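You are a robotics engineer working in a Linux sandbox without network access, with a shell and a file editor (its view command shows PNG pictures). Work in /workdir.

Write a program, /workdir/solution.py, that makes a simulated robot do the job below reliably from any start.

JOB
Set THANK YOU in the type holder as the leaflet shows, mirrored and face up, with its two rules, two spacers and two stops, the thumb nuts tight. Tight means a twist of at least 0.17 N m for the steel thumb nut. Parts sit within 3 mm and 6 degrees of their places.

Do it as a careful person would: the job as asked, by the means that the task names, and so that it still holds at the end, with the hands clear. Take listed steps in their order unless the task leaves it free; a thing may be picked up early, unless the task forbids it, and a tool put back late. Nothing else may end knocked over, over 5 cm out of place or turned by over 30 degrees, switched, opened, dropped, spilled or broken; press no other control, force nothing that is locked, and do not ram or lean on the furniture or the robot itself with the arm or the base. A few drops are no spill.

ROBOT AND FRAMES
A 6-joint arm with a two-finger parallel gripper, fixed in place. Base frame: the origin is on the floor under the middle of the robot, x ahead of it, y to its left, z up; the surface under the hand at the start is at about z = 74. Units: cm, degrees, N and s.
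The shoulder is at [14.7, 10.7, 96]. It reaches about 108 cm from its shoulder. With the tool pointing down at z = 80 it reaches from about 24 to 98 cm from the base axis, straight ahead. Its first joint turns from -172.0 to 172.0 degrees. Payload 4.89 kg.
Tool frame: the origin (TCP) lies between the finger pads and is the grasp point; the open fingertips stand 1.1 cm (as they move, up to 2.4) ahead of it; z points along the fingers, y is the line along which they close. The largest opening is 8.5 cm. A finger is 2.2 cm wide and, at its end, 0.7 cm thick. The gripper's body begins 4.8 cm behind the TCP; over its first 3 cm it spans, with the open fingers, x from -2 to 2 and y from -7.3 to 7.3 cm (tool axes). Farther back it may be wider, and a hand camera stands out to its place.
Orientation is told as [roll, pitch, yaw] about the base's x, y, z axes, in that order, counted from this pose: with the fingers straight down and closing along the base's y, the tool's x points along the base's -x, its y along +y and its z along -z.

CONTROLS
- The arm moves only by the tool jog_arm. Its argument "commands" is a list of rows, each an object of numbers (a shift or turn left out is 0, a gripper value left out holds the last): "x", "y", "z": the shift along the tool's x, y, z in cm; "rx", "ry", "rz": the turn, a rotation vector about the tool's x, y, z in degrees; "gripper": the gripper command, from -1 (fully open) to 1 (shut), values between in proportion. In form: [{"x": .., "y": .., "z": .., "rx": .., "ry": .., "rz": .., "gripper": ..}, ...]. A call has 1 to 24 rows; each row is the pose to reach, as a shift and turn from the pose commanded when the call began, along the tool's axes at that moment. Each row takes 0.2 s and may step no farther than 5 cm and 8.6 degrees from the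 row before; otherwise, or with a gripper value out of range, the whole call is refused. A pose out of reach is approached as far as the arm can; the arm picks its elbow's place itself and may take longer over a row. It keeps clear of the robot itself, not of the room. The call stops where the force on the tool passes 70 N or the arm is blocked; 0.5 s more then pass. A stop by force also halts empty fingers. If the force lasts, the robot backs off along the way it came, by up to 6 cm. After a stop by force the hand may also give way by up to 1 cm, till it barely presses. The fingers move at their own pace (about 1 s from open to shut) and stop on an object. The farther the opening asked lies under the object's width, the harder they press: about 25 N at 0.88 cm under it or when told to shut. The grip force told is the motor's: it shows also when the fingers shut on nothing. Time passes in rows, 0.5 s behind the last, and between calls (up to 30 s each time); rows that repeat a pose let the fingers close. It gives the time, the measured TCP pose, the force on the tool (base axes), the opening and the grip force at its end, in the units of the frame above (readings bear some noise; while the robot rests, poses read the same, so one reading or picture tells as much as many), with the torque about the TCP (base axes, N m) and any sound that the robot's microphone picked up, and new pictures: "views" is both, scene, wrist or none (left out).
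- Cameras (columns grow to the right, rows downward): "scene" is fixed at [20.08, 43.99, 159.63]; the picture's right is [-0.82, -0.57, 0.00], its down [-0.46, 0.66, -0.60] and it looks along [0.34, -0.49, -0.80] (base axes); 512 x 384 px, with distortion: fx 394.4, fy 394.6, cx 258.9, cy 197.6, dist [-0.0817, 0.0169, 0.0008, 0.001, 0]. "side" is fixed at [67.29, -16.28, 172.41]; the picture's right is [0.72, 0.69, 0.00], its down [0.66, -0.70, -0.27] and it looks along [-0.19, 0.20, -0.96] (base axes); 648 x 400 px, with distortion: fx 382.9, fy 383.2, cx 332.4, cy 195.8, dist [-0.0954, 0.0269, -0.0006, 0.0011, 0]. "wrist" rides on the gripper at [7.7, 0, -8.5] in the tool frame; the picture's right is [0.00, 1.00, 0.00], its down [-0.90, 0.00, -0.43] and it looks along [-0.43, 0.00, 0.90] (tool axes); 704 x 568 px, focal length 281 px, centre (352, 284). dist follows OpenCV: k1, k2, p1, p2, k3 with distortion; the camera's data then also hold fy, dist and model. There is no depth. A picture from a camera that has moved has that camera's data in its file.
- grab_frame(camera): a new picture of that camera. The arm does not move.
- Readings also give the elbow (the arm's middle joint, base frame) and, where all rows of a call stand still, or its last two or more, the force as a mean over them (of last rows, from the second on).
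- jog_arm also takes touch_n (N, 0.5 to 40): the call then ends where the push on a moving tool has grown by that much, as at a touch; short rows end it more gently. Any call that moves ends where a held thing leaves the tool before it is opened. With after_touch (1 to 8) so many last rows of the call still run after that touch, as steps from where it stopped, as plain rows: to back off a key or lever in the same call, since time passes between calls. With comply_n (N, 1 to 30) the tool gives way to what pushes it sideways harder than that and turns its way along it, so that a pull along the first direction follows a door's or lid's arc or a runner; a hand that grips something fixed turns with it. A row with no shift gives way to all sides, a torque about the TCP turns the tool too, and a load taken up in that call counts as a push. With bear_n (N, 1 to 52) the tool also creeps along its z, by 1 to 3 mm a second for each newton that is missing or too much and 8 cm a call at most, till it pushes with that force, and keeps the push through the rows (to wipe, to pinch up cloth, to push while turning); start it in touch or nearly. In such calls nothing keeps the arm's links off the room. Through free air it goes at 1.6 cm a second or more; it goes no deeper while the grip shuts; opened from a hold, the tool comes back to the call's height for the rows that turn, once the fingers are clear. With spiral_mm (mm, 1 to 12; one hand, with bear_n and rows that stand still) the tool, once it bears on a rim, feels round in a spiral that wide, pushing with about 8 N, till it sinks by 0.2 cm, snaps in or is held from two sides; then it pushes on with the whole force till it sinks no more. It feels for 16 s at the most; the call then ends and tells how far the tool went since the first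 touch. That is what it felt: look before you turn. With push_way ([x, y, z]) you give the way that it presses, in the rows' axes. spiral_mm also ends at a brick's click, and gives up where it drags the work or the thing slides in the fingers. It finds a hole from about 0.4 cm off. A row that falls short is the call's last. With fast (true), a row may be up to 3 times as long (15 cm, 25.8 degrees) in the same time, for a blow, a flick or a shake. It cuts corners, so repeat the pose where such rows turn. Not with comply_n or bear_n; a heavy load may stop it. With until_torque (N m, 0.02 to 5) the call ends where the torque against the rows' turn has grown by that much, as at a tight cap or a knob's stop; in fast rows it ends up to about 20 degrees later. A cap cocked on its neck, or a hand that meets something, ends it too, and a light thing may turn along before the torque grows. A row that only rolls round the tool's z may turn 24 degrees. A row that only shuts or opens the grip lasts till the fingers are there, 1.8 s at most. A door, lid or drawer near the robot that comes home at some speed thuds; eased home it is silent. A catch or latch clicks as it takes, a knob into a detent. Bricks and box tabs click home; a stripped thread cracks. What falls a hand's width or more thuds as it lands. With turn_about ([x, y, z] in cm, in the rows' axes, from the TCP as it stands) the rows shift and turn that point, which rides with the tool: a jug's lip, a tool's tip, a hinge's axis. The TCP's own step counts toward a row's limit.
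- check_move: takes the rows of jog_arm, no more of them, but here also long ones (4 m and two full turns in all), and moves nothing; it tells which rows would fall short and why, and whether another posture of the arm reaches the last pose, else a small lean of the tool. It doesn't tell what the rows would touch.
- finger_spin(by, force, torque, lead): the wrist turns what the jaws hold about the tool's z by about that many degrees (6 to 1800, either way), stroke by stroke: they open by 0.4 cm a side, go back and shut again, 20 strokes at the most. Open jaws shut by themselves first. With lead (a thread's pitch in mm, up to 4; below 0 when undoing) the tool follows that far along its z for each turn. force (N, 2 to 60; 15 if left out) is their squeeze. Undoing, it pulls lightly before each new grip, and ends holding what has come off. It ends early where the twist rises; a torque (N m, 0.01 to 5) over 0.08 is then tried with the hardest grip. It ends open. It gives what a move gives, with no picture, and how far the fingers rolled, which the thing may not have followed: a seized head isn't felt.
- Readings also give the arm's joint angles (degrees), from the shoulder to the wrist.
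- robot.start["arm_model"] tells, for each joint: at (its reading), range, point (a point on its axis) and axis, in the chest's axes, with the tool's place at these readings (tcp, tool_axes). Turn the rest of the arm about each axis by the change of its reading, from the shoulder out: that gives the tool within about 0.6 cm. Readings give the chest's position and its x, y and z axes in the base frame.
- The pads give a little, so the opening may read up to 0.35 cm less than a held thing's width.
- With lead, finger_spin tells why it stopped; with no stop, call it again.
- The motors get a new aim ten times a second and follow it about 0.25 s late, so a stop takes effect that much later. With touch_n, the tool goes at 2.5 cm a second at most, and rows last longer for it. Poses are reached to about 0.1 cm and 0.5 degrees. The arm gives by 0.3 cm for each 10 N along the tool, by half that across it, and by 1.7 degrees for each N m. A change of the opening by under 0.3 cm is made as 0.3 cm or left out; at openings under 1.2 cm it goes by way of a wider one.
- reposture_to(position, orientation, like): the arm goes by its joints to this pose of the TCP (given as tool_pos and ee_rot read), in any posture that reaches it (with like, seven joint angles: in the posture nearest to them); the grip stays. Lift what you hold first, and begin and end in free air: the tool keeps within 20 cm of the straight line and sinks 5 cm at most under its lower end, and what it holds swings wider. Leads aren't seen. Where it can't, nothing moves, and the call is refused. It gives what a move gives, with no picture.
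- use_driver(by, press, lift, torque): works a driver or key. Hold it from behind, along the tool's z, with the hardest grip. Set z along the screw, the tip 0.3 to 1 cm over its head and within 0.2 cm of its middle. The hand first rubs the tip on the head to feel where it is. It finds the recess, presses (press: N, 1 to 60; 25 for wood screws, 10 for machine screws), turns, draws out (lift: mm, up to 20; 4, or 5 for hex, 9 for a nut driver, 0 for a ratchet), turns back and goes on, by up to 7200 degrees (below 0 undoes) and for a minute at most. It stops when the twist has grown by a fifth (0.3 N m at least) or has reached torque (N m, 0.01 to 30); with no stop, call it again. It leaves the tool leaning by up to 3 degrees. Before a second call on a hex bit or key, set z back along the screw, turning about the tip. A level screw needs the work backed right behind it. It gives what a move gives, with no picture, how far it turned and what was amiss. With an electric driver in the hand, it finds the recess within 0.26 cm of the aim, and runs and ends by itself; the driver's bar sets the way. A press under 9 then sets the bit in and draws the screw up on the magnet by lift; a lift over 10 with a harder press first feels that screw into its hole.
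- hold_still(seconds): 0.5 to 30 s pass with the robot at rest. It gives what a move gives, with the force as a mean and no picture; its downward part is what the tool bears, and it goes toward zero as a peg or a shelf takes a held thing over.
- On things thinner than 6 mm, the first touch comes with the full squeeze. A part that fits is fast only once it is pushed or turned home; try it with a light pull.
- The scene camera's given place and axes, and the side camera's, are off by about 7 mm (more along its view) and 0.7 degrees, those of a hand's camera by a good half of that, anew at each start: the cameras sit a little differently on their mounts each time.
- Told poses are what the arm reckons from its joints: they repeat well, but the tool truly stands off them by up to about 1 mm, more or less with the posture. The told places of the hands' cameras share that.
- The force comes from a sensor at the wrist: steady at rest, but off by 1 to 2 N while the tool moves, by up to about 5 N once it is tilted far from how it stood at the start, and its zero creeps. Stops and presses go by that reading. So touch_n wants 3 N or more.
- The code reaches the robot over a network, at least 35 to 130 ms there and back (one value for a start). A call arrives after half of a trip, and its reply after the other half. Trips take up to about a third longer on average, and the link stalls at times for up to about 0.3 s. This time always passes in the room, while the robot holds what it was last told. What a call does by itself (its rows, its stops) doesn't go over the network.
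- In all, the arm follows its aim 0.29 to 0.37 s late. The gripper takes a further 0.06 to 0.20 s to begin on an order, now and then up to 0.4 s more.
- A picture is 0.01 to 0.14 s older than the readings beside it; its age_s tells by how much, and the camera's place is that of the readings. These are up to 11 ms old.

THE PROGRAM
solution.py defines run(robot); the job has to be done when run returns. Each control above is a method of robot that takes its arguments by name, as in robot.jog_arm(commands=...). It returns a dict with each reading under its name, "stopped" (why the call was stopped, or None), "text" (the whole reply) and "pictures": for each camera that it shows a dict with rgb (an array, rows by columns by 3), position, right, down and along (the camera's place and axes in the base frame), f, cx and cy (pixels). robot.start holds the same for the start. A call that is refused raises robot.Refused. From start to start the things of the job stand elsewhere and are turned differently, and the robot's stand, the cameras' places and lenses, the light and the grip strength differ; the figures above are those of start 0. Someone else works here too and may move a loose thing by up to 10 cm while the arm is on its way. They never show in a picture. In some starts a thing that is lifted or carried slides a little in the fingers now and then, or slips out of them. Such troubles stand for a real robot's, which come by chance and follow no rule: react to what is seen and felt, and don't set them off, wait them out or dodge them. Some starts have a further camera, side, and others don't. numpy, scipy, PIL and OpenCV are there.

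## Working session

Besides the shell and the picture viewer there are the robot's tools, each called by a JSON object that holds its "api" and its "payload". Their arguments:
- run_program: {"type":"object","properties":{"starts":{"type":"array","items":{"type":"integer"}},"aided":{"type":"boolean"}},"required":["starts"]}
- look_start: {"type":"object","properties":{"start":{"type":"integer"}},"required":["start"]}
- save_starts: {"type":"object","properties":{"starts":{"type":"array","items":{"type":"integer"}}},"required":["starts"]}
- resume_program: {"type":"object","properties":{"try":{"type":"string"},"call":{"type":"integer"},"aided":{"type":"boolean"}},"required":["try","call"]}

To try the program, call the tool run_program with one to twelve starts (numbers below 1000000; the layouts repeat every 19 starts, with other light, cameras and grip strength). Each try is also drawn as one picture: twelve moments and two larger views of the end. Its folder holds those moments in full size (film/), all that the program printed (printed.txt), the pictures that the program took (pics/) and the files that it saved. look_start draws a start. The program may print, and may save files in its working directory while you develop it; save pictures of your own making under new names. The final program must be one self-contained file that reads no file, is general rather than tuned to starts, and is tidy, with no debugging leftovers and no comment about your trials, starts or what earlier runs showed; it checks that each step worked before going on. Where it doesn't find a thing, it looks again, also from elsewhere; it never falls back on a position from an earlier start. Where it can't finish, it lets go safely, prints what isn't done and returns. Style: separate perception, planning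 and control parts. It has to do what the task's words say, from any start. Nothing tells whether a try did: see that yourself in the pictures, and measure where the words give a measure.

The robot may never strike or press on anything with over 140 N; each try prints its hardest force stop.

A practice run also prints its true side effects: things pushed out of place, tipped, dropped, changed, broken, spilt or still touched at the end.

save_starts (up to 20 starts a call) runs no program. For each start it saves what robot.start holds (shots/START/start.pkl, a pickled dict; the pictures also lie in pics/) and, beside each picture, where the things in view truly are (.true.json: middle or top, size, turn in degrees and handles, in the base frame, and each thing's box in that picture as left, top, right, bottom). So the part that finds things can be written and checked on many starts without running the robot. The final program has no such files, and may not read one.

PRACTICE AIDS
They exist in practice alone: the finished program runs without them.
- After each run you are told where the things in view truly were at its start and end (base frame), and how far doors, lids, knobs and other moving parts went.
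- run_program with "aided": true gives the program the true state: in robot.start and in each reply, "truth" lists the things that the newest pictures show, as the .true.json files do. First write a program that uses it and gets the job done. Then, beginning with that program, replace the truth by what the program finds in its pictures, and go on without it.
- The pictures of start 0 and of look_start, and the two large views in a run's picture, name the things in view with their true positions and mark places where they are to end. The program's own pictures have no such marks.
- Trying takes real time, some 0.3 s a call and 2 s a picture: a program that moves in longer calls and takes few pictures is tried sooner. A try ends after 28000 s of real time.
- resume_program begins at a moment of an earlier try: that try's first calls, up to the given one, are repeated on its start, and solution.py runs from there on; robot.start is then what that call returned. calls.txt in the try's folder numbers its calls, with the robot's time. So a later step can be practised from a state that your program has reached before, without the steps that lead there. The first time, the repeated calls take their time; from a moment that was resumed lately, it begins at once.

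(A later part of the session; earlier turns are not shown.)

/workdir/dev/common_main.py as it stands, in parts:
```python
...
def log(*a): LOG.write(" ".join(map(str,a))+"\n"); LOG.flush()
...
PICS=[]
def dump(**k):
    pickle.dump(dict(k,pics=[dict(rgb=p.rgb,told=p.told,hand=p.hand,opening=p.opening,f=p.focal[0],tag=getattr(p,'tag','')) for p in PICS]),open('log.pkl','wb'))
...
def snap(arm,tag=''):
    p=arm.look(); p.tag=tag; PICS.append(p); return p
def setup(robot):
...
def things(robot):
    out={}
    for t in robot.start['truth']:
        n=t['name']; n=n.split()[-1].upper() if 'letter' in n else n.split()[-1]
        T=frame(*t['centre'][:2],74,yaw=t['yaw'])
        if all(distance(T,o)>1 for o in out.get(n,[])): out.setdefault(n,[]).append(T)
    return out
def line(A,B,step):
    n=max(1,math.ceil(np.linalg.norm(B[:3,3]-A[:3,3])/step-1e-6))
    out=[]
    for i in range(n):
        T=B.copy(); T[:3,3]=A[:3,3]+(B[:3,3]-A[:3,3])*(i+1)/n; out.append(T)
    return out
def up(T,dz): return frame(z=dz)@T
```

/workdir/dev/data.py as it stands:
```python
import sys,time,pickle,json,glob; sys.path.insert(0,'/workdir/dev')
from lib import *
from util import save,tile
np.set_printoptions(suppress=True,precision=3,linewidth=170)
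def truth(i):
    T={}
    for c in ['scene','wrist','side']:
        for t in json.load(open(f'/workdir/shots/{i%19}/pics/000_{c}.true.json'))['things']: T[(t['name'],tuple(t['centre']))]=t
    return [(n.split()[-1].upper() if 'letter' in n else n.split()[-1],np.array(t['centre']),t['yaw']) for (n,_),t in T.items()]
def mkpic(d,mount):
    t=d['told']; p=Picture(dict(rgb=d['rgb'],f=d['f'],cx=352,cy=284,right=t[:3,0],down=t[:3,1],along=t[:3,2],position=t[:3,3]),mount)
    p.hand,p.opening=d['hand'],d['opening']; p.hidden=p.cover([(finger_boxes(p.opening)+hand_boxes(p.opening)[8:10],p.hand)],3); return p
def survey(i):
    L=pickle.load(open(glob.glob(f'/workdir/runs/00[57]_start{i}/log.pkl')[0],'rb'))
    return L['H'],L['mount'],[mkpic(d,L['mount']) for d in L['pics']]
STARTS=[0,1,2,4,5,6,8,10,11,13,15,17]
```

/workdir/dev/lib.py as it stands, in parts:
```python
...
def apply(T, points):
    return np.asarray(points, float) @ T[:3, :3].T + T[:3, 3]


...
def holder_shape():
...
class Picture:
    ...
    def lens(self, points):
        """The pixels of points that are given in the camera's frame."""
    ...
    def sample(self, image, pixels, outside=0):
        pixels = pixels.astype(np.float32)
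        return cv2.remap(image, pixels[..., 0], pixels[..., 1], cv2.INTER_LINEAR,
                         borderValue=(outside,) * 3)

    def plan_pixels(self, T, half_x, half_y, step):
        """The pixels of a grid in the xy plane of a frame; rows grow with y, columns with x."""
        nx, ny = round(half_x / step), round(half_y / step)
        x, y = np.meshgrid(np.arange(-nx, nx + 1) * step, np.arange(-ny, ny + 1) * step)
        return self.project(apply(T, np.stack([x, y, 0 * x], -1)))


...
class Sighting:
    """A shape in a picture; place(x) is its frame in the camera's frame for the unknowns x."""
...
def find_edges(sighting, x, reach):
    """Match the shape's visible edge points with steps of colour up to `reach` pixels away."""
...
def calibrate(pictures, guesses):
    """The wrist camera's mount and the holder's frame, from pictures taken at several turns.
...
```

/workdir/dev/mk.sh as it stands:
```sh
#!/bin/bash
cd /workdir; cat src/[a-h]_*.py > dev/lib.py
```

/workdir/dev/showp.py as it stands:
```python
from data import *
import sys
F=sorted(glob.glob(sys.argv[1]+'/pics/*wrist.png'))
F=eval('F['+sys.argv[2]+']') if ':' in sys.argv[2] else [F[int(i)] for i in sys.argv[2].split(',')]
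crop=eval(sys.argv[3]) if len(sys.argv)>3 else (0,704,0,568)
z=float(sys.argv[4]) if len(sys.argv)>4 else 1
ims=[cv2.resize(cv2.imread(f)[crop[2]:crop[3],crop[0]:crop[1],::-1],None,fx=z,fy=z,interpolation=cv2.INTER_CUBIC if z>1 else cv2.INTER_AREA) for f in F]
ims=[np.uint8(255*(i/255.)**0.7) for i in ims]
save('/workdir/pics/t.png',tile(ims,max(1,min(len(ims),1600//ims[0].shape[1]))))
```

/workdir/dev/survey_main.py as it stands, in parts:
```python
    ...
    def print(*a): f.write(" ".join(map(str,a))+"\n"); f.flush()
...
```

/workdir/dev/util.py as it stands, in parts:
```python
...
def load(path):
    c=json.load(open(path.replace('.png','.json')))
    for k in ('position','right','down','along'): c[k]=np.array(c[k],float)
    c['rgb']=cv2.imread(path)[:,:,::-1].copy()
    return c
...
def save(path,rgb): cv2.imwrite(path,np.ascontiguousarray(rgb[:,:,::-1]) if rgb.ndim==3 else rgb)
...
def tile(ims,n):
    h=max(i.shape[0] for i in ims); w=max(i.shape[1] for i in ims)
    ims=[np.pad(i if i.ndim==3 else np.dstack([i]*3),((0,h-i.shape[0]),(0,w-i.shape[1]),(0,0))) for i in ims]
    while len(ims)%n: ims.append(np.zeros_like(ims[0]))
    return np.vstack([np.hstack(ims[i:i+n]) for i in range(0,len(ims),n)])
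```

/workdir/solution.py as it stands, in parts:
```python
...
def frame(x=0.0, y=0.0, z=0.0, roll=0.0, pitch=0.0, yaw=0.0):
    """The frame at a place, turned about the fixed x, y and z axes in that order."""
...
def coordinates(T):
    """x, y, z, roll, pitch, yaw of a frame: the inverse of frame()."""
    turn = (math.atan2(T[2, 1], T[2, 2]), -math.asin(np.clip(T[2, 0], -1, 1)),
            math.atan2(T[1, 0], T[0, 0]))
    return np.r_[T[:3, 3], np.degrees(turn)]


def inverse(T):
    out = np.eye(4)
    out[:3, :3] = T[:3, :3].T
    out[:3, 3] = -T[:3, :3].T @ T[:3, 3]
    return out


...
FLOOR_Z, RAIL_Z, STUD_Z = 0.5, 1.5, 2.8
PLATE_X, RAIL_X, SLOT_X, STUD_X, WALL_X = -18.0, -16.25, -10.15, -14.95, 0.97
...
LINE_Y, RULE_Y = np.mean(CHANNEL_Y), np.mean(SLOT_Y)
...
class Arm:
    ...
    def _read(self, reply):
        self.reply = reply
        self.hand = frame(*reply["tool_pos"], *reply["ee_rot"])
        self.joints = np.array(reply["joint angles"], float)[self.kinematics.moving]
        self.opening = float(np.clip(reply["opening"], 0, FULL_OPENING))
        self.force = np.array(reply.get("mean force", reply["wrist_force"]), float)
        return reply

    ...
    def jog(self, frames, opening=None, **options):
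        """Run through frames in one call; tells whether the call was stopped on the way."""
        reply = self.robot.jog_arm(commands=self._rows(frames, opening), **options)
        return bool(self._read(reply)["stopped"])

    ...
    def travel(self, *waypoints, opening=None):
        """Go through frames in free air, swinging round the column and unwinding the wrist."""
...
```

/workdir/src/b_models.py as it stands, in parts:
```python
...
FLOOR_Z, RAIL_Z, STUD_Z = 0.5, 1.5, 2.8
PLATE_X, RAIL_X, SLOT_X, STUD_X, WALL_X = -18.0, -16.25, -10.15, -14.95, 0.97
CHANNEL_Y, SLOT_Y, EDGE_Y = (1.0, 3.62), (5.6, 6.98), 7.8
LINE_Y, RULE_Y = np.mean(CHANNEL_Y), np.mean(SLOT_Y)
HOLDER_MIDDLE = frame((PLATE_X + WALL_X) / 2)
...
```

View /workdir/pics/t.png

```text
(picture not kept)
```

```bash
cd /workdir; cat > dev/m2.py <<'E'
def pick(arm,T,x,tip,width,open_to):
    G=T@frame(x,0,tip+2.4)
    arm.travel(up(arm.hand,max(0,88-arm.hand[2,3])),up(G,10),opening=open_to)
    arm.travel(G)
    arm.jog([arm.hand],opening=width-1.2)
    log('grip',arm.opening,arm.reply['gripper_force'],coordinates(inverse(G)@arm.hand))
    held=inverse(arm.hand)@T; held=frame(held[0,3],0,held[2,3])
    arm.travel(up(G,8))
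    return held
def txt(arm):
    return ' | '.join(l for l in arm.reply['text'].split('\n') if not l.startswith(('chest','elbow','joint a','tool_pos','ee_rot')))
def run(robot):
  try:
    arm,H=setup(robot); TT=things(robot); iH=inverse(H)
    def rel(): return coordinates(iH@arm.hand@held)
    held=pick(arm,TT['stop'][0],1.7,0.55,2.5,4.5)
    P=H@frame(STUD_X+1.85,LINE_Y,FLOOR_Z)@inverse(held)
    for i in range(8):
        arm.travel(up(P@frame(0.5,0.5,yaw=2),6)); arm.travel(up(P,4)); e=[coordinates(inverse(P)@arm.hand)[[0,1,3,4,5]]]
        for z in (3.4,2.8):
            arm.jog(line(up(P,z+0.6),up(P,z),0.2)+[up(P,z)]); e.append(coordinates(inverse(P)@arm.hand)[[0,1,3,4,5]])
        log('aim',*e)
    for dx,dy in [(0,0),(0.07,0),(-0.07,0),(0.14,0),(-0.14,0),(0,0.1),(0,-0.1),(0,0)]:
        P=H@frame(STUD_X+1.85+dx,LINE_Y+dy,FLOOR_Z)@inverse(held)
        arm.travel(up(P,5)); arm.travel(up(P,2.7)); a=rel()
        snap(arm,'hover')
        f0=arm.force
        s=arm.jog(line(arm.hand,up(arm.hand,-2.4),0.15),touch_n=3.5)
        log('d',dx,dy,'hover',a,'end',rel(),s,arm.force-f0,arm.reply['torque'])
        if len(PICS)<15: arm.travel(up(arm.hand,3))
    snap(arm,'in')
    arm.jog([arm.hand],opening=3.3); log('open',rel(),arm.force,arm.opening)
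    arm.travel(up(arm.hand,4)); snap(arm,'after')
    N=TT['nut'][1].copy(); N=frame(*N[:3,3],yaw=-60)
    held=pick(arm,N,0,0.45,2.27,4.0)
    P=H@frame(STUD_X,LINE_Y,STUD_Z)@inverse(held)
    arm.travel(up(P,3)); arm.travel(up(P,0.4)); a=rel()
    for k in range(2):
        s=arm.jog(line(arm.hand,up(arm.hand,-1.5),0.25),touch_n=6)
        log('nut hover',a,'end',rel(),s,arm.force,arm.reply['torque'])
    snap(arm,'in')
    for i in range(5):
        arm._read(robot.finger_spin(by=360 if i==0 else 1800,force=15,torque=0.28,lead=1.0)); log(rel(),txt(arm),list(arm.reply.keys()) if i==0 else ''); snap(arm,'spin')
        if 'tight' in arm.reply['text'] or 'twist' in arm.reply['text']: break
    arm.travel(up(arm.hand,4)); snap(arm,'after')
    R=TT['rule'][1]
    held=pick(arm,R,0,1.15,1.27,3.2)
    for dx,dy in [(0,0),(0.1,0),(-0.1,0),(0,0.15),(0,-0.15),(0.2,0),(-0.2,0),(0,0)]:
        P=H@frame(SLOT_X/2+dx,RULE_Y+dy,FLOOR_Z)@inverse(held)
        arm.travel(up(P,4)); arm.travel(up(P,1.4)); a=rel()
        if dx==0 and dy==0: snap(arm,'hover')
        f0=arm.force
        s=arm.jog(line(arm.hand,up(arm.hand,-1.7),0.25),touch_n=5)
        log('d',dx,dy,'hover',a,'end',rel(),s,arm.force-f0,arm.reply['torque'])
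        if dx or dy: arm.travel(up(P,4))
    arm.jog([arm.hand],opening=2.2); log('open',rel(),arm.force,arm.opening)
    arm.travel(up(arm.hand,4)); snap(arm,'after')
  finally:
    dump(H=H,mount=arm.mount)
E
cat src/*.py dev/common_main.py dev/m2.py > solution.py
```

```text
(no output)
```

{"api": "run_program", "payload": {"starts": [0], "aided": true}}

```text
start 0: the program crashed; ended at 273 s after 142 calls; force stops 0; side effects: none; picture: runs/010_start0/film.png
truly, at the start (base frame, cm): brass letter t middle [61.2, 32.0, 75.2], turned -98.0 degrees; brass letter h middle [73.8, 14.1, 75.2], turned -139.0 degrees; brass letter a middle [45.2, 28.8, 75.2], turned 22.0 degrees; brass letter n middle [51.6, 17.8, 75.2], turned 153.0 degrees; brass letter k middle [69.0, 12.9, 75.2], turned 96.0 degrees; blank spacer middle [48.9, -29.1, 75.0], turned -58.0 degrees; brass letter y middle [56.4, 14.6, 75.2], turned 115.0 degrees; brass letter o middle [70.7, 29.1, 75.2], turned 130.0 degrees; brass letter u middle [43.5, 3.8, 75.2], turned 122.0 degrees; blank spacer middle [64.1, -26.3, 75.0], turned -166.0 degrees; brass rule middle [50.7, -19.2, 75.2], turned 35.0 degrees; line stop middle [44.2, -10.3, 75.0], turned 2.0 degrees; brass rule middle [42.3, -2.2, 75.2], turned 13.0 degrees; line stop middle [61.6, -12.4, 75.0], turned -118.0 degrees; steel thumb nut middle [73.0, -18.1, 74.6], turned 49.0 degrees; steel thumb nut middle [70.8, -13.3, 74.6], turned 33.0 degrees
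truly, at the end (base frame, cm): brass letter t middle [61.2, 32.0, 75.2], turned -98.0 degrees; brass letter h middle [73.8, 14.1, 75.2], turned -139.0 degrees; brass letter a middle [45.2, 28.8, 75.2], turned 22.0 degrees; brass letter n middle [51.6, 17.8, 75.2], turned 153.0 degrees; brass letter k middle [69.0, 12.9, 75.2], turned 96.0 degrees; blank spacer middle [48.9, -29.1, 75.0], turned -58.0 degrees; brass letter y middle [56.4, 14.6, 75.2], turned 115.0 degrees; brass letter o middle [70.7, 29.1, 75.2], turned 130.0 degrees; brass letter u middle [43.5, 3.8, 75.2], turned 122.0 degrees; blank spacer middle [64.1, -26.3, 75.0], turned -166.0 degrees; brass rule middle [50.7, -19.2, 75.2], turned 35.0 degrees; line stop middle [64.3, 6.5, 75.6], turned -90.0 degrees; brass rule middle [68.3, -2.1, 76.3], turned -90.0 degrees; line stop middle [61.6, -12.4, 75.0], turned -118.0 degrees; steel thumb nut middle [73.0, -18.1, 74.6], turned 49.0 degrees; steel thumb nut middle [64.3, 8.3, 76.5], turned 95.0 degrees
Traceback (most recent call last):
  File "solution.py", line 709, in run
    if dx or dy: arm.travel(up(P,4))
                 ~~~~~~~~~~^^^^^^^^^
  File "solution.py", line 601, in travel
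    raise Trouble("the arm was stopped on its way: " + str(self.reply["stopped"]))
<run_path>.Trouble: the arm was stopped on its way: stopped in row 2: the held thing left the tool; the commanded pose is now the measured one
```

```bash
cd /workdir; cat runs/010_start0/log.txt;  python dev/showp.py runs/010_start0 -20: "(272,432,170,390)" 1.4
```

```text
CAL [ 0.259  0.503 -0.215 -0.012 -0.351  0.129] [ 62.042  -6.601  74.073   0.     -0.    -89.98 ] 0.9195253505933118
grip 2.52 25.1 [-0.097  0.064  0.06   0.     0.4    0.1  ]
aim [ 0.017 -0.028  0.2    0.1    0.08 ] [ 0.017 -0.008  0.2   -0.     0.08 ] [ 0.017  0.062 -0.2   -0.3    0.08 ]
aim [-0.043 -0.028  0.1   -0.    -0.22 ] [-0.013  0.002 -0.3   -0.3    0.28 ] [ 0.027  0.022  0.1   -0.    -0.22 ]
aim [ 0.037 -0.058  0.2   -0.2    0.28 ] [-0.003  0.022  0.2   -0.2   -0.22 ] [-0.013  0.052 -0.1    0.2   -0.22 ]
aim [ 0.037  0.042  0.3   -0.     0.28 ] [-0.013 -0.018 -0.1   -0.3   -0.22 ] [-0.033 -0.038 -0.1    0.2    0.18 ]
aim [-0.013  0.012  0.1   -0.     0.08 ] [-0.043  0.002  0.1   -0.     0.08 ] [-0.003  0.002 -0.3   -0.3    0.08 ]
aim [ 0.027 -0.028  0.     0.1    0.28 ] [ 0.017 -0.028  0.    -0.    -0.22 ] [-0.033  0.042  0.    -0.     0.28 ]
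aim [ 0.037  0.052  0.    -0.     0.28 ] [-0.023 -0.008  0.    -0.1   -0.22 ] [-0.033 -0.038  0.    -0.1   -0.22 ]
aim [-0.003  0.022 -0.1    0.2    0.18 ] [ 0.017  0.002  0.2   -0.2   -0.32 ] [-0.023  0.042 -0.1    0.2    0.18 ]
d 0 0 hover [-13.068   2.263   3.142   0.1     0.1     0.18 ] end [-13.088   2.237   0.952   0.      0.1     0.18 ] True [-0.2 -1.   1.1] [0.03, 0.02, 0.0]
d 0.07 0 hover [-13.104   2.271   3.2     0.      0.4    -0.32 ] end [-13.114   2.281   0.98    0.      0.4    -0.32 ] True [ 0.  -0.1  1.3] [-0.04, -0.01, 0.0]
d -0.07 0 hover [-13.097   2.262   3.211  -0.1    -0.3     0.18 ] end [-13.087   2.272   0.951  -0.1    -0.3     0.18 ] True [0.  0.  1.3] [-0.03, -0.01, 0.02]
d 0.14 0 hover [-12.972   2.332   3.178  -0.1    -0.4     0.18 ] end [-13.007   2.337   2.521  -0.2    -0.3     0.18 ] True [-0.1 -0.2  0.3] [-0.05, 0.03, 0.01]
d -0.14 0 hover [-13.319   2.381   3.187   0.      0.3    -0.32 ] end [-13.314   2.321   2.53    0.      0.4    -0.32 ] True [0.1 0.3 1.3] [-0.01, 0.02, 0.0]
d 0 0.1 hover [-13.072   2.373   3.153   0.3    -0.2     0.18 ] end [-13.072   2.338   2.383   0.2    -0.2     0.18 ] True [-0.5  0.2 -0.5] [-0.06, 0.01, 0.01]
d 0 -0.1 hover [-13.072   2.223   3.143   0.3    -0.2     0.18 ] end [-13.082   2.258   0.963   0.2    -0.2     0.18 ] True [-0.1  0.1  1.2] [-0.08, 0.05, 0.0]
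d 0 0 hover [-13.077   2.376   3.176  -0.4    -0.1     0.18 ] end [-13.057   2.416   2.516  -0.4    -0.1     0.18 ] True [-0.3 -0.8  1.2] [0.03, 0.05, 0.02]
open [-13.057   2.416   2.516  -0.4    -0.1     0.18 ] [0.36 0.08 0.55] 3.31
grip 2.29 25.5 [-0.003 -0.045  0.03   0.    -0.2    0.   ]
nut hover [-14.978   2.339   3.24   -0.3     0.2    -0.22 ] end [-14.953   2.304   2.33   -0.4     0.1    -0.22 ] True [-1.3  0.4 -0.6] [-0.01, -0.03, 0.01]
nut hover [-14.978   2.339   3.24   -0.3     0.2    -0.22 ] end [-14.953   2.359   2.52   -0.3     0.1    -0.22 ] True [ 0.4  0.1 -0.1] [-0.01, 0.06, -0.01]
[-14.973   2.289   2.43    0.5     0.3    -0.02 ] t: 165.8 | wrist_force: [0.4, 0.5, 0.1] | mean force: [0.36, 0.32, 0.01] | torque: [-0.06, 0.05, -0.01] | opening: 3.44 | gripper_force: 0.1 | fingers rolled: 360.0 | strokes: 3 ['stopped', 'text', 't', 'tool_pos', 'ee_rot', 'wrist_force', 'mean force', 'torque', 'opening', 'gripper_force', 'joint angles', 'elbow', 'chest position', 'chest axes', 'fingers rolled', 'strokes', 'truth', 'pictures']
[-14.947   2.263   2.64    0.5    -0.4    97.58 ] t: 227.7 | wrist_force: [0.0, 0.6, 0.7] | mean force: [-0.01, 0.34, 1.45] | torque: [-0.08, -0.01, 0.0] | opening: 0.0 | gripper_force: 20.3 | fingers rolled: 611.0 | strokes: 5 | stopped: the grip shut on nothing 
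[-14.947   2.263   2.64    0.5    -0.4    97.58 ] t: 229.9 | wrist_force: [0.1, 0.5, 0.8] | mean force: [0.09, 0.44, 0.74] | torque: [-0.06, 0.0, -0.01] | opening: 0.0 | gripper_force: 19.7 | fingers rolled: 0.0 | strokes: 0 | stopped: the jaws are shut, and hold nothing 
[-14.947   2.263   2.64    0.5    -0.4    97.58 ] t: 232.2 | wrist_force: [0.2, 0.3, 0.7] | mean force: [0.08, 0.45, 0.72] | torque: [-0.04, 0.01, -0.01] | opening: 0.0 | gripper_force: 20.8 | fingers rolled: 0.0 | strokes: 0 | stopped: the jaws are shut, and hold nothing 
[-14.947   2.263   2.64    0.5    -0.4    97.58 ] t: 234.5 | wrist_force: [0.1, 0.5, 0.8] | mean force: [0.08, 0.45, 0.75] | torque: [-0.07, 0.02, -0.01] | opening: 0.0 | gripper_force: 20.2 | fingers rolled: 0.0 | strokes: 0 | stopped: the jaws are shut, and hold nothing 
grip 1.28 24.6 [-0.091 -0.04   0.06  -0.1   -0.1    0.3  ]
d 0 0 hover [-5.146  6.284  1.9   -0.1    0.2   -0.12 ] end [-5.15   6.254  0.6   -0.1    0.1   -0.12 ] True [-0.4 -0.5  0.3] [-0.02, 0.0, 0.01]
d 0.1 0 hover [-4.976  6.304  1.85  -0.1    0.2   -0.12 ] end [-4.986  6.294  1.46  -0.1    0.2   -0.12 ] True [-0.6 -0.1  0.4] [-0.03, -0.01, 0.01]
d -0.1 0 hover [-5.244  6.29   1.85   0.    -0.    -0.22 ] end [-5.234  6.257  1.34  -0.2   -0.    -0.22 ] True [-2.   0.3 -0.9] [-0.05, 0.09, 0.02]
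d 0 0.15 hover [-5.06   6.447  1.89  -0.2    0.1   -0.22 ] end [-5.075  6.434  1.58  -0.1   -0.3    0.18 ] True [-0.4  0.   0.2] [-0.02, -0.02, 0.02]
d 0 -0.15 hover [-5.084  6.102  1.94  -0.3   -0.     0.18 ] end [-5.097  6.181  0.59  -0.3   -0.1    0.08 ] True [1.4 0.  0.1] [-0.12, -0.01, -0.05]
d 0.2 0 hover [-4.801  6.213  2.16   0.2   -0.2   -0.02 ] end [-4.795  6.21   2.15   0.    -0.3    0.08 ] True [ 2.4 -2.  -5.7] [-0.02, 0.09, 0.01]
```

View /workdir/pics/t.png

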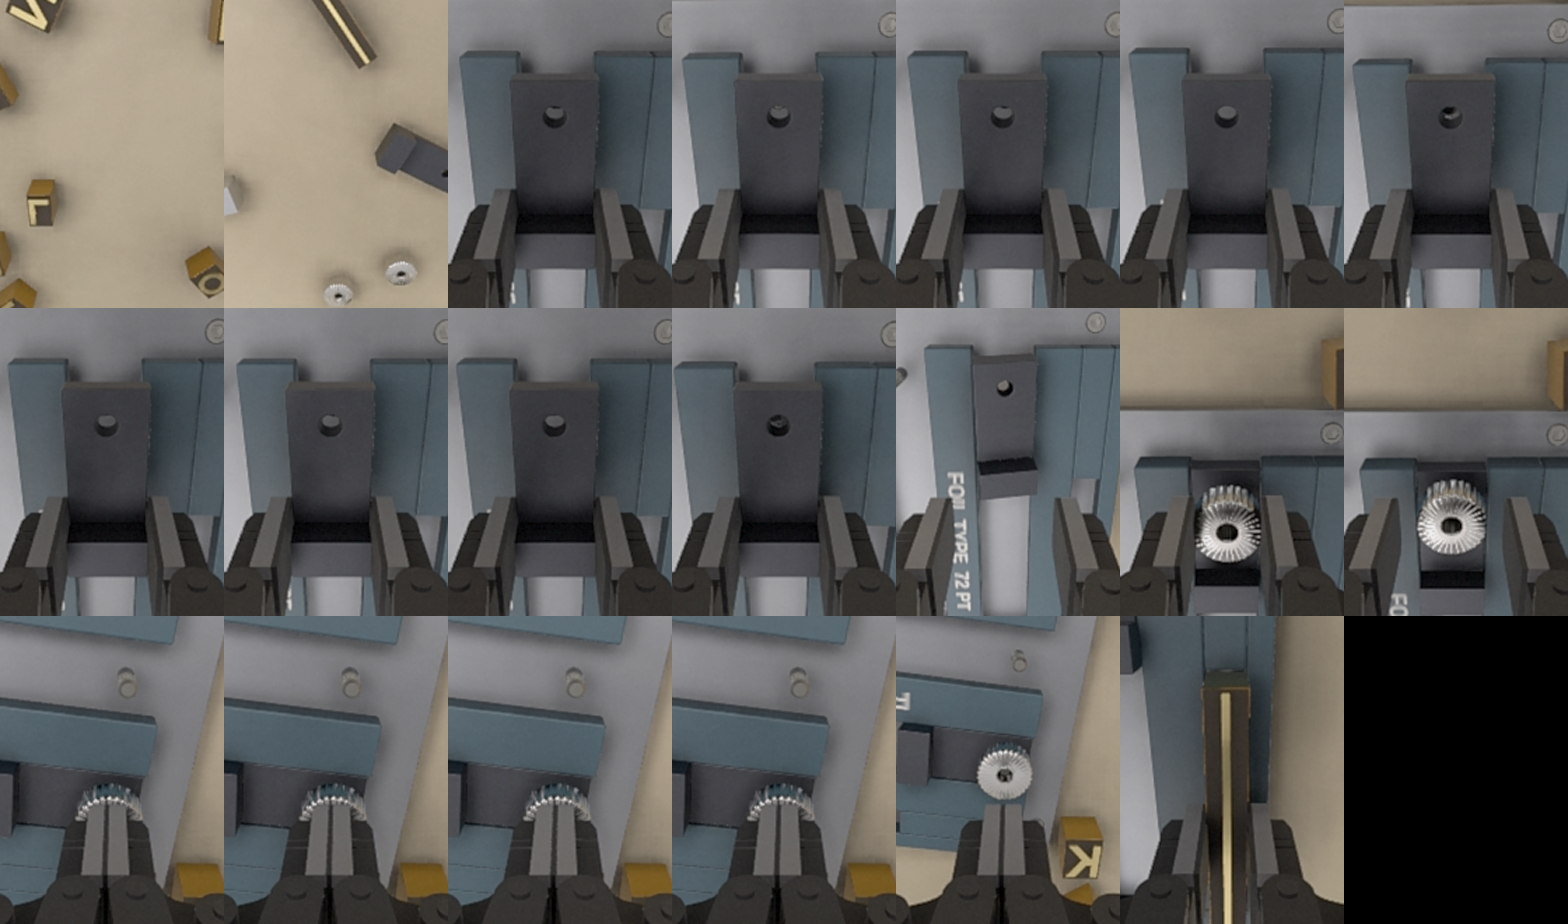

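```bash
cd /workdir; tail -32 runs/010_start0/calls.txt | head -14 | cut -c1-150; cat > dev/v2.py <<'E'
from data import *
L=pickle.load(open('/workdir/runs/008_start0/log.pkl','rb'))
a=L['pics'][-1]['rgb'][130:380,180:470]
L2=pickle.load(open('/workdir/runs/010_start0/log.pkl','rb'))
b=[d for d in L2['pics'] if d['tag']=='after'][-1]['rgb'][100:350,200:490]
f=lambda i: np.uint8(255*(cv2.resize(i,None,fx=2.7,fy=2.7,interpolation=cv2.INTER_CUBIC)/255.)**0.6)
save('/workdir/pics/t.png',tile([f(a),f(b)],2))
E
python dev/v2.py
```

```text
111 234.5 s finger_spin
112 234.5 s grab_frame
113 235.6 s jog_arm
114 235.7 s grab_frame
115 238.0 s jog_arm
116 239.5 s jog_arm
117 240.8 s jog_arm
118 242.1 s jog_arm
119 245.6 s jog_arm
120 246.7 s jog_arm
121 246.7 s grab_frame
122 249.0 s jog_arm
123 250.0 s jog_arm
124 251.1 s jog_arm
```

View /workdir/pics/t.png

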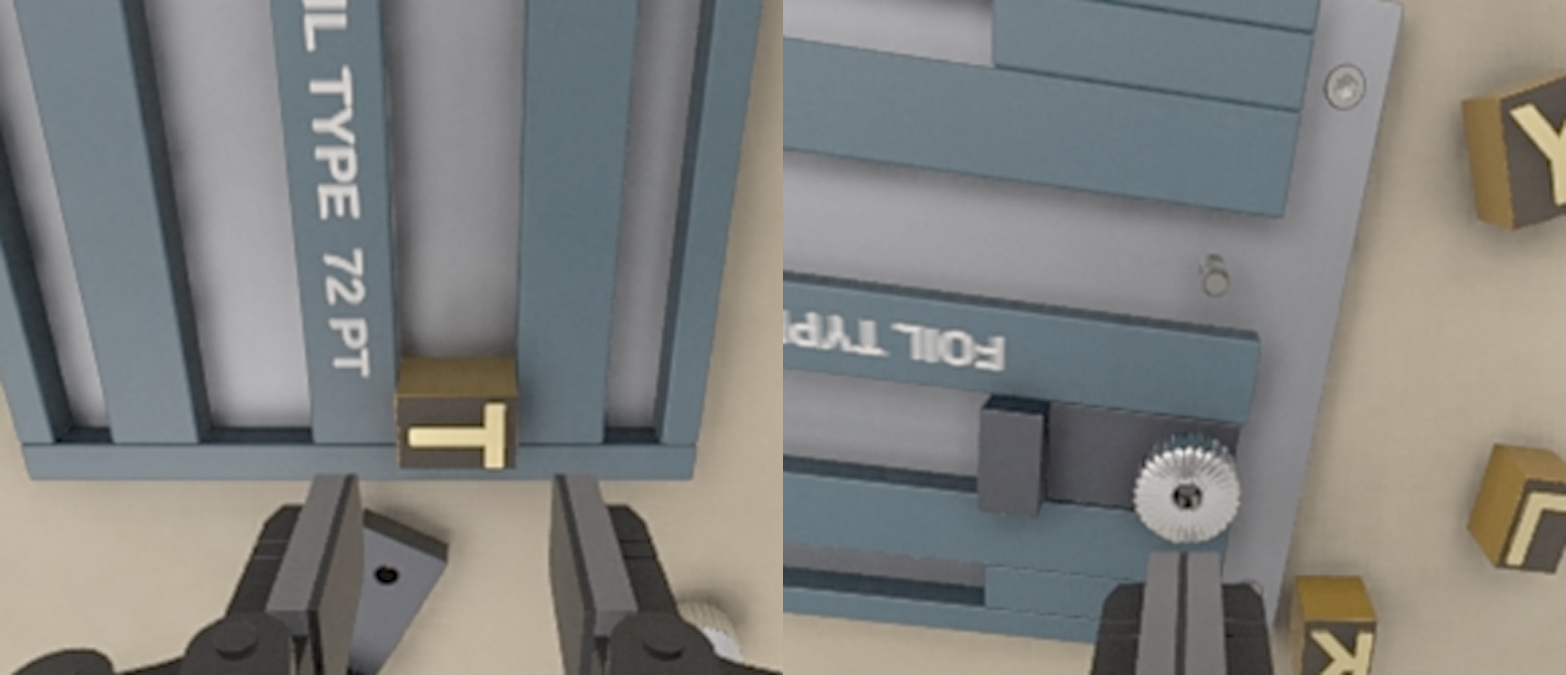

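```bash
cd /workdir; sed -i 's/^FLOOR_Z, RAIL_Z, STUD_Z = .*/FLOOR_Z, RAIL_Z, STUD_Z = 0.6, 1.6, 2.8/' src/b_models.py; bash dev/mk.sh; cat > dev/t_dims.py <<'E'
from data import *
import lib
names=['FLOOR_Z','RAIL_Z','PLATE_X','RAIL_X','SLOT_X','WALL_X','c0','c1','s0','s1','EDGE_Y']
v=np.array([.6,1.6,-18,-16.25,-10.15,.97,1.0,3.62,5.6,6.98,7.8])
def build(v):
    for n,x in zip(names,v): setattr(lib,n,x)
    lib.CHANNEL_Y=(v[6],v[7]); lib.SLOT_Y=(v[8],v[9])
    return lib.holder_shape()
from scipy.optimize import least_squares
S=build(v); D=[]
for j in range(len(v)):
    w=v.copy(); w[j]+=1e-5; D.append((build(w).points-S.points)/1e-5)
D=np.array(D); build(v)
out=[]
for i in STARTS:
    H,m,P=survey(i)
    m,H,sup=calibrate(P,[H]*len(P)) if 0 else (m,H,0)
    x=np.r_[coordinates(m),coordinates(H)[[0,1,5]],np.zeros(len(v))]
    for it in range(3):
        S2=build(v+x[9:]); build(v)
        def pl(p,x): return inverse(p.told@frame(*x[:6]))@frame(x[6],x[7],74,yaw=x[8])
        S.points,keep=S.points+np.tensordot(x[9:],D,1),S.points
        M=[find_edges(Sighting(p,S,lambda x,p=p:pl(p,x)),x,2) for p in P]; S.points=keep
        def res(x):
            pts=S.points+np.tensordot(x[9:],D,1)
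            return np.concatenate([((p.lens(apply(pl(p,x),pts[ix]))-at)*ac).sum(1)*w for p,(ix,at,ac,w) in zip(P,M)]+[x[9:]*3])
        x=least_squares(res,x,loss='cauchy',f_scale=0.3).x
    out.append(v+x[9:]); print(i,v+x[9:],x[:6])
print(names); print(np.mean(out,0)); print(np.std(out,0))
E
python dev/t_dims.py
```

```text
0 [  0.586   1.54  -18.013 -16.189 -10.187   0.931   0.961   3.62    5.56    6.965   7.762] [ 0.244  0.489 -0.158 -0.013 -0.299  0.122]
1 [  0.583   1.55  -18.039 -16.207 -10.195   0.931   0.966   3.62    5.569   6.97    7.771] [-0.096 -0.416  0.17  -0.014  0.125  0.213]
2 [  0.637   1.637 -18.002 -16.233 -10.185   0.953   0.978   3.637   5.574   6.965   7.79 ] [-0.148 -0.286 -0.27  -0.142 -0.238  0.457]
4 [  0.625   1.648 -18.    -16.23  -10.182   0.958   0.97    3.625   5.567   6.966   7.783] [ 0.201 -0.054 -0.797  0.029  0.274 -0.258]
5 [  0.6     1.537 -18.041 -16.209 -10.147   0.909   0.97    3.619   5.578   6.966   7.799] [ 0.155 -0.182  0.899 -0.204 -0.159  0.111]
6 [  0.624   1.61  -17.976 -16.196 -10.145   0.971   0.987   3.613   5.58    6.945   7.78 ] [ 0.285  0.135  0.222 -0.125  0.093 -0.072]
8 [  0.525   1.514 -17.993 -16.192 -10.144   0.954   0.982   3.627   5.587   6.945   7.782] [-0.114 -0.185  0.232  0.031 -0.284 -0.13 ]
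10 [  0.499   1.504 -18.045 -16.248 -10.177   0.968   0.966   3.619   5.578   6.957   7.758] [ 0.261 -0.346  0.539  0.023 -0.112 -0.123]
11 [  0.618   1.612 -18.017 -16.214 -10.165   0.95    0.977   3.622   5.568   6.951   7.779] [ 0.062  0.16   0.739 -0.521  0.067  0.248]
13 [  0.586   1.528 -18.011 -16.177 -10.19    0.972   0.979   3.62    5.59    6.962   7.758] [-0.136 -0.28   0.335  0.154  0.166 -0.004]
15 [  0.606   1.555 -17.973 -16.225 -10.15    0.96    0.988   3.618   5.587   6.949   7.795] [-0.325 -0.108 -0.485  0.151 -0.251  0.074]
17 [  0.605   1.593 -18.023 -16.215 -10.164   0.956   0.974   3.625   5.568   6.956   7.785] [ 0.419 -0.032  0.199  0.133  0.143 -0.389]
['FLOOR_Z', 'RAIL_Z', 'PLATE_X', 'RAIL_X', 'SLOT_X', 'WALL_X', 'c0', 'c1', 's0', 's1', 'EDGE_Y']
[  0.591   1.569 -18.011 -16.211 -10.169   0.951   0.975   3.622   5.575   6.958   7.779]
[0.039 0.047 0.023 0.02  0.018 0.018 0.008 0.006 0.009 0.009 0.013]
```

```bash
cd /workdir; python - <<'E'
import re
s=open('src/b_models.py').read()
s=s.replace("-18.0, -16.25, -10.15, -14.95, 0.97","-18.0, -16.21, -10.17, -14.95, 0.95").replace("(1.0, 3.62), (5.6, 6.98), 7.8","(0.98, 3.62), (5.575, 6.96), 7.78")
open('src/b_models.py','w').write(s)
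E
bash dev/mk.sh; cat > dev/v3.py <<'E'
from data import *
ims=[]
for i in STARTS:
    H,m,P=survey(i); M=H@HOLDER_MIDDLE; M[2,3]=74
    p=P[0]; px=p.plan_pixels(M,22,14,0.5); ok=p.sample(np.float32(p.hidden==0),px)>0.99
    tab=np.median(p.sample(p.smooth,px)[ok],0)
    free=0; seen=0; col=0
    for p in P:
        r=np.log((p.smooth+6)/(tab+6)); blue=r[...,2]-r[...,0]; light=r.mean(2); green=r[...,1]-(r[...,0]+r[...,2])/2
        t=(np.abs(blue)<0.13)&(light>-0.7)&(np.abs(green)<0.06)&(p.hidden==0)
        px=p.plan_pixels(M,65,48,0.25)
        free=free+p.sample(np.float32(t),px); seen=seen+p.sample(np.float32(p.hidden==0),px)
    im=np.zeros(free.shape+(3,),np.uint8); im[seen>0.5]=(200,60,60); im[free>0.5]=(220,220,220)
    im=np.ascontiguousarray(im[::-1]); cv2.putText(im,str(i),(5,20),0,.7,(0,255,0),2)
    ims.append(im); print(i,tab)
save('/workdir/pics/t.png',tile(ims,3))
E
python dev/v3.py
```

```text
0 [155.038 139.865 115.283]
1 [142.681 140.915 126.068]
2 [165.733 152.541 129.02 ]
4 [141.559 131.997 112.169]
5 [115.586 106.686  95.616]
6 [140.191 127.766 107.828]
8 [140.718 138.306 120.361]
10 [131.906 121.412 106.802]
11 [130.412 124.097 107.139]
13 [128.43  122.138 104.914]
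15 [143.901 136.513 119.084]
17 [106.272  99.436  84.516]
```

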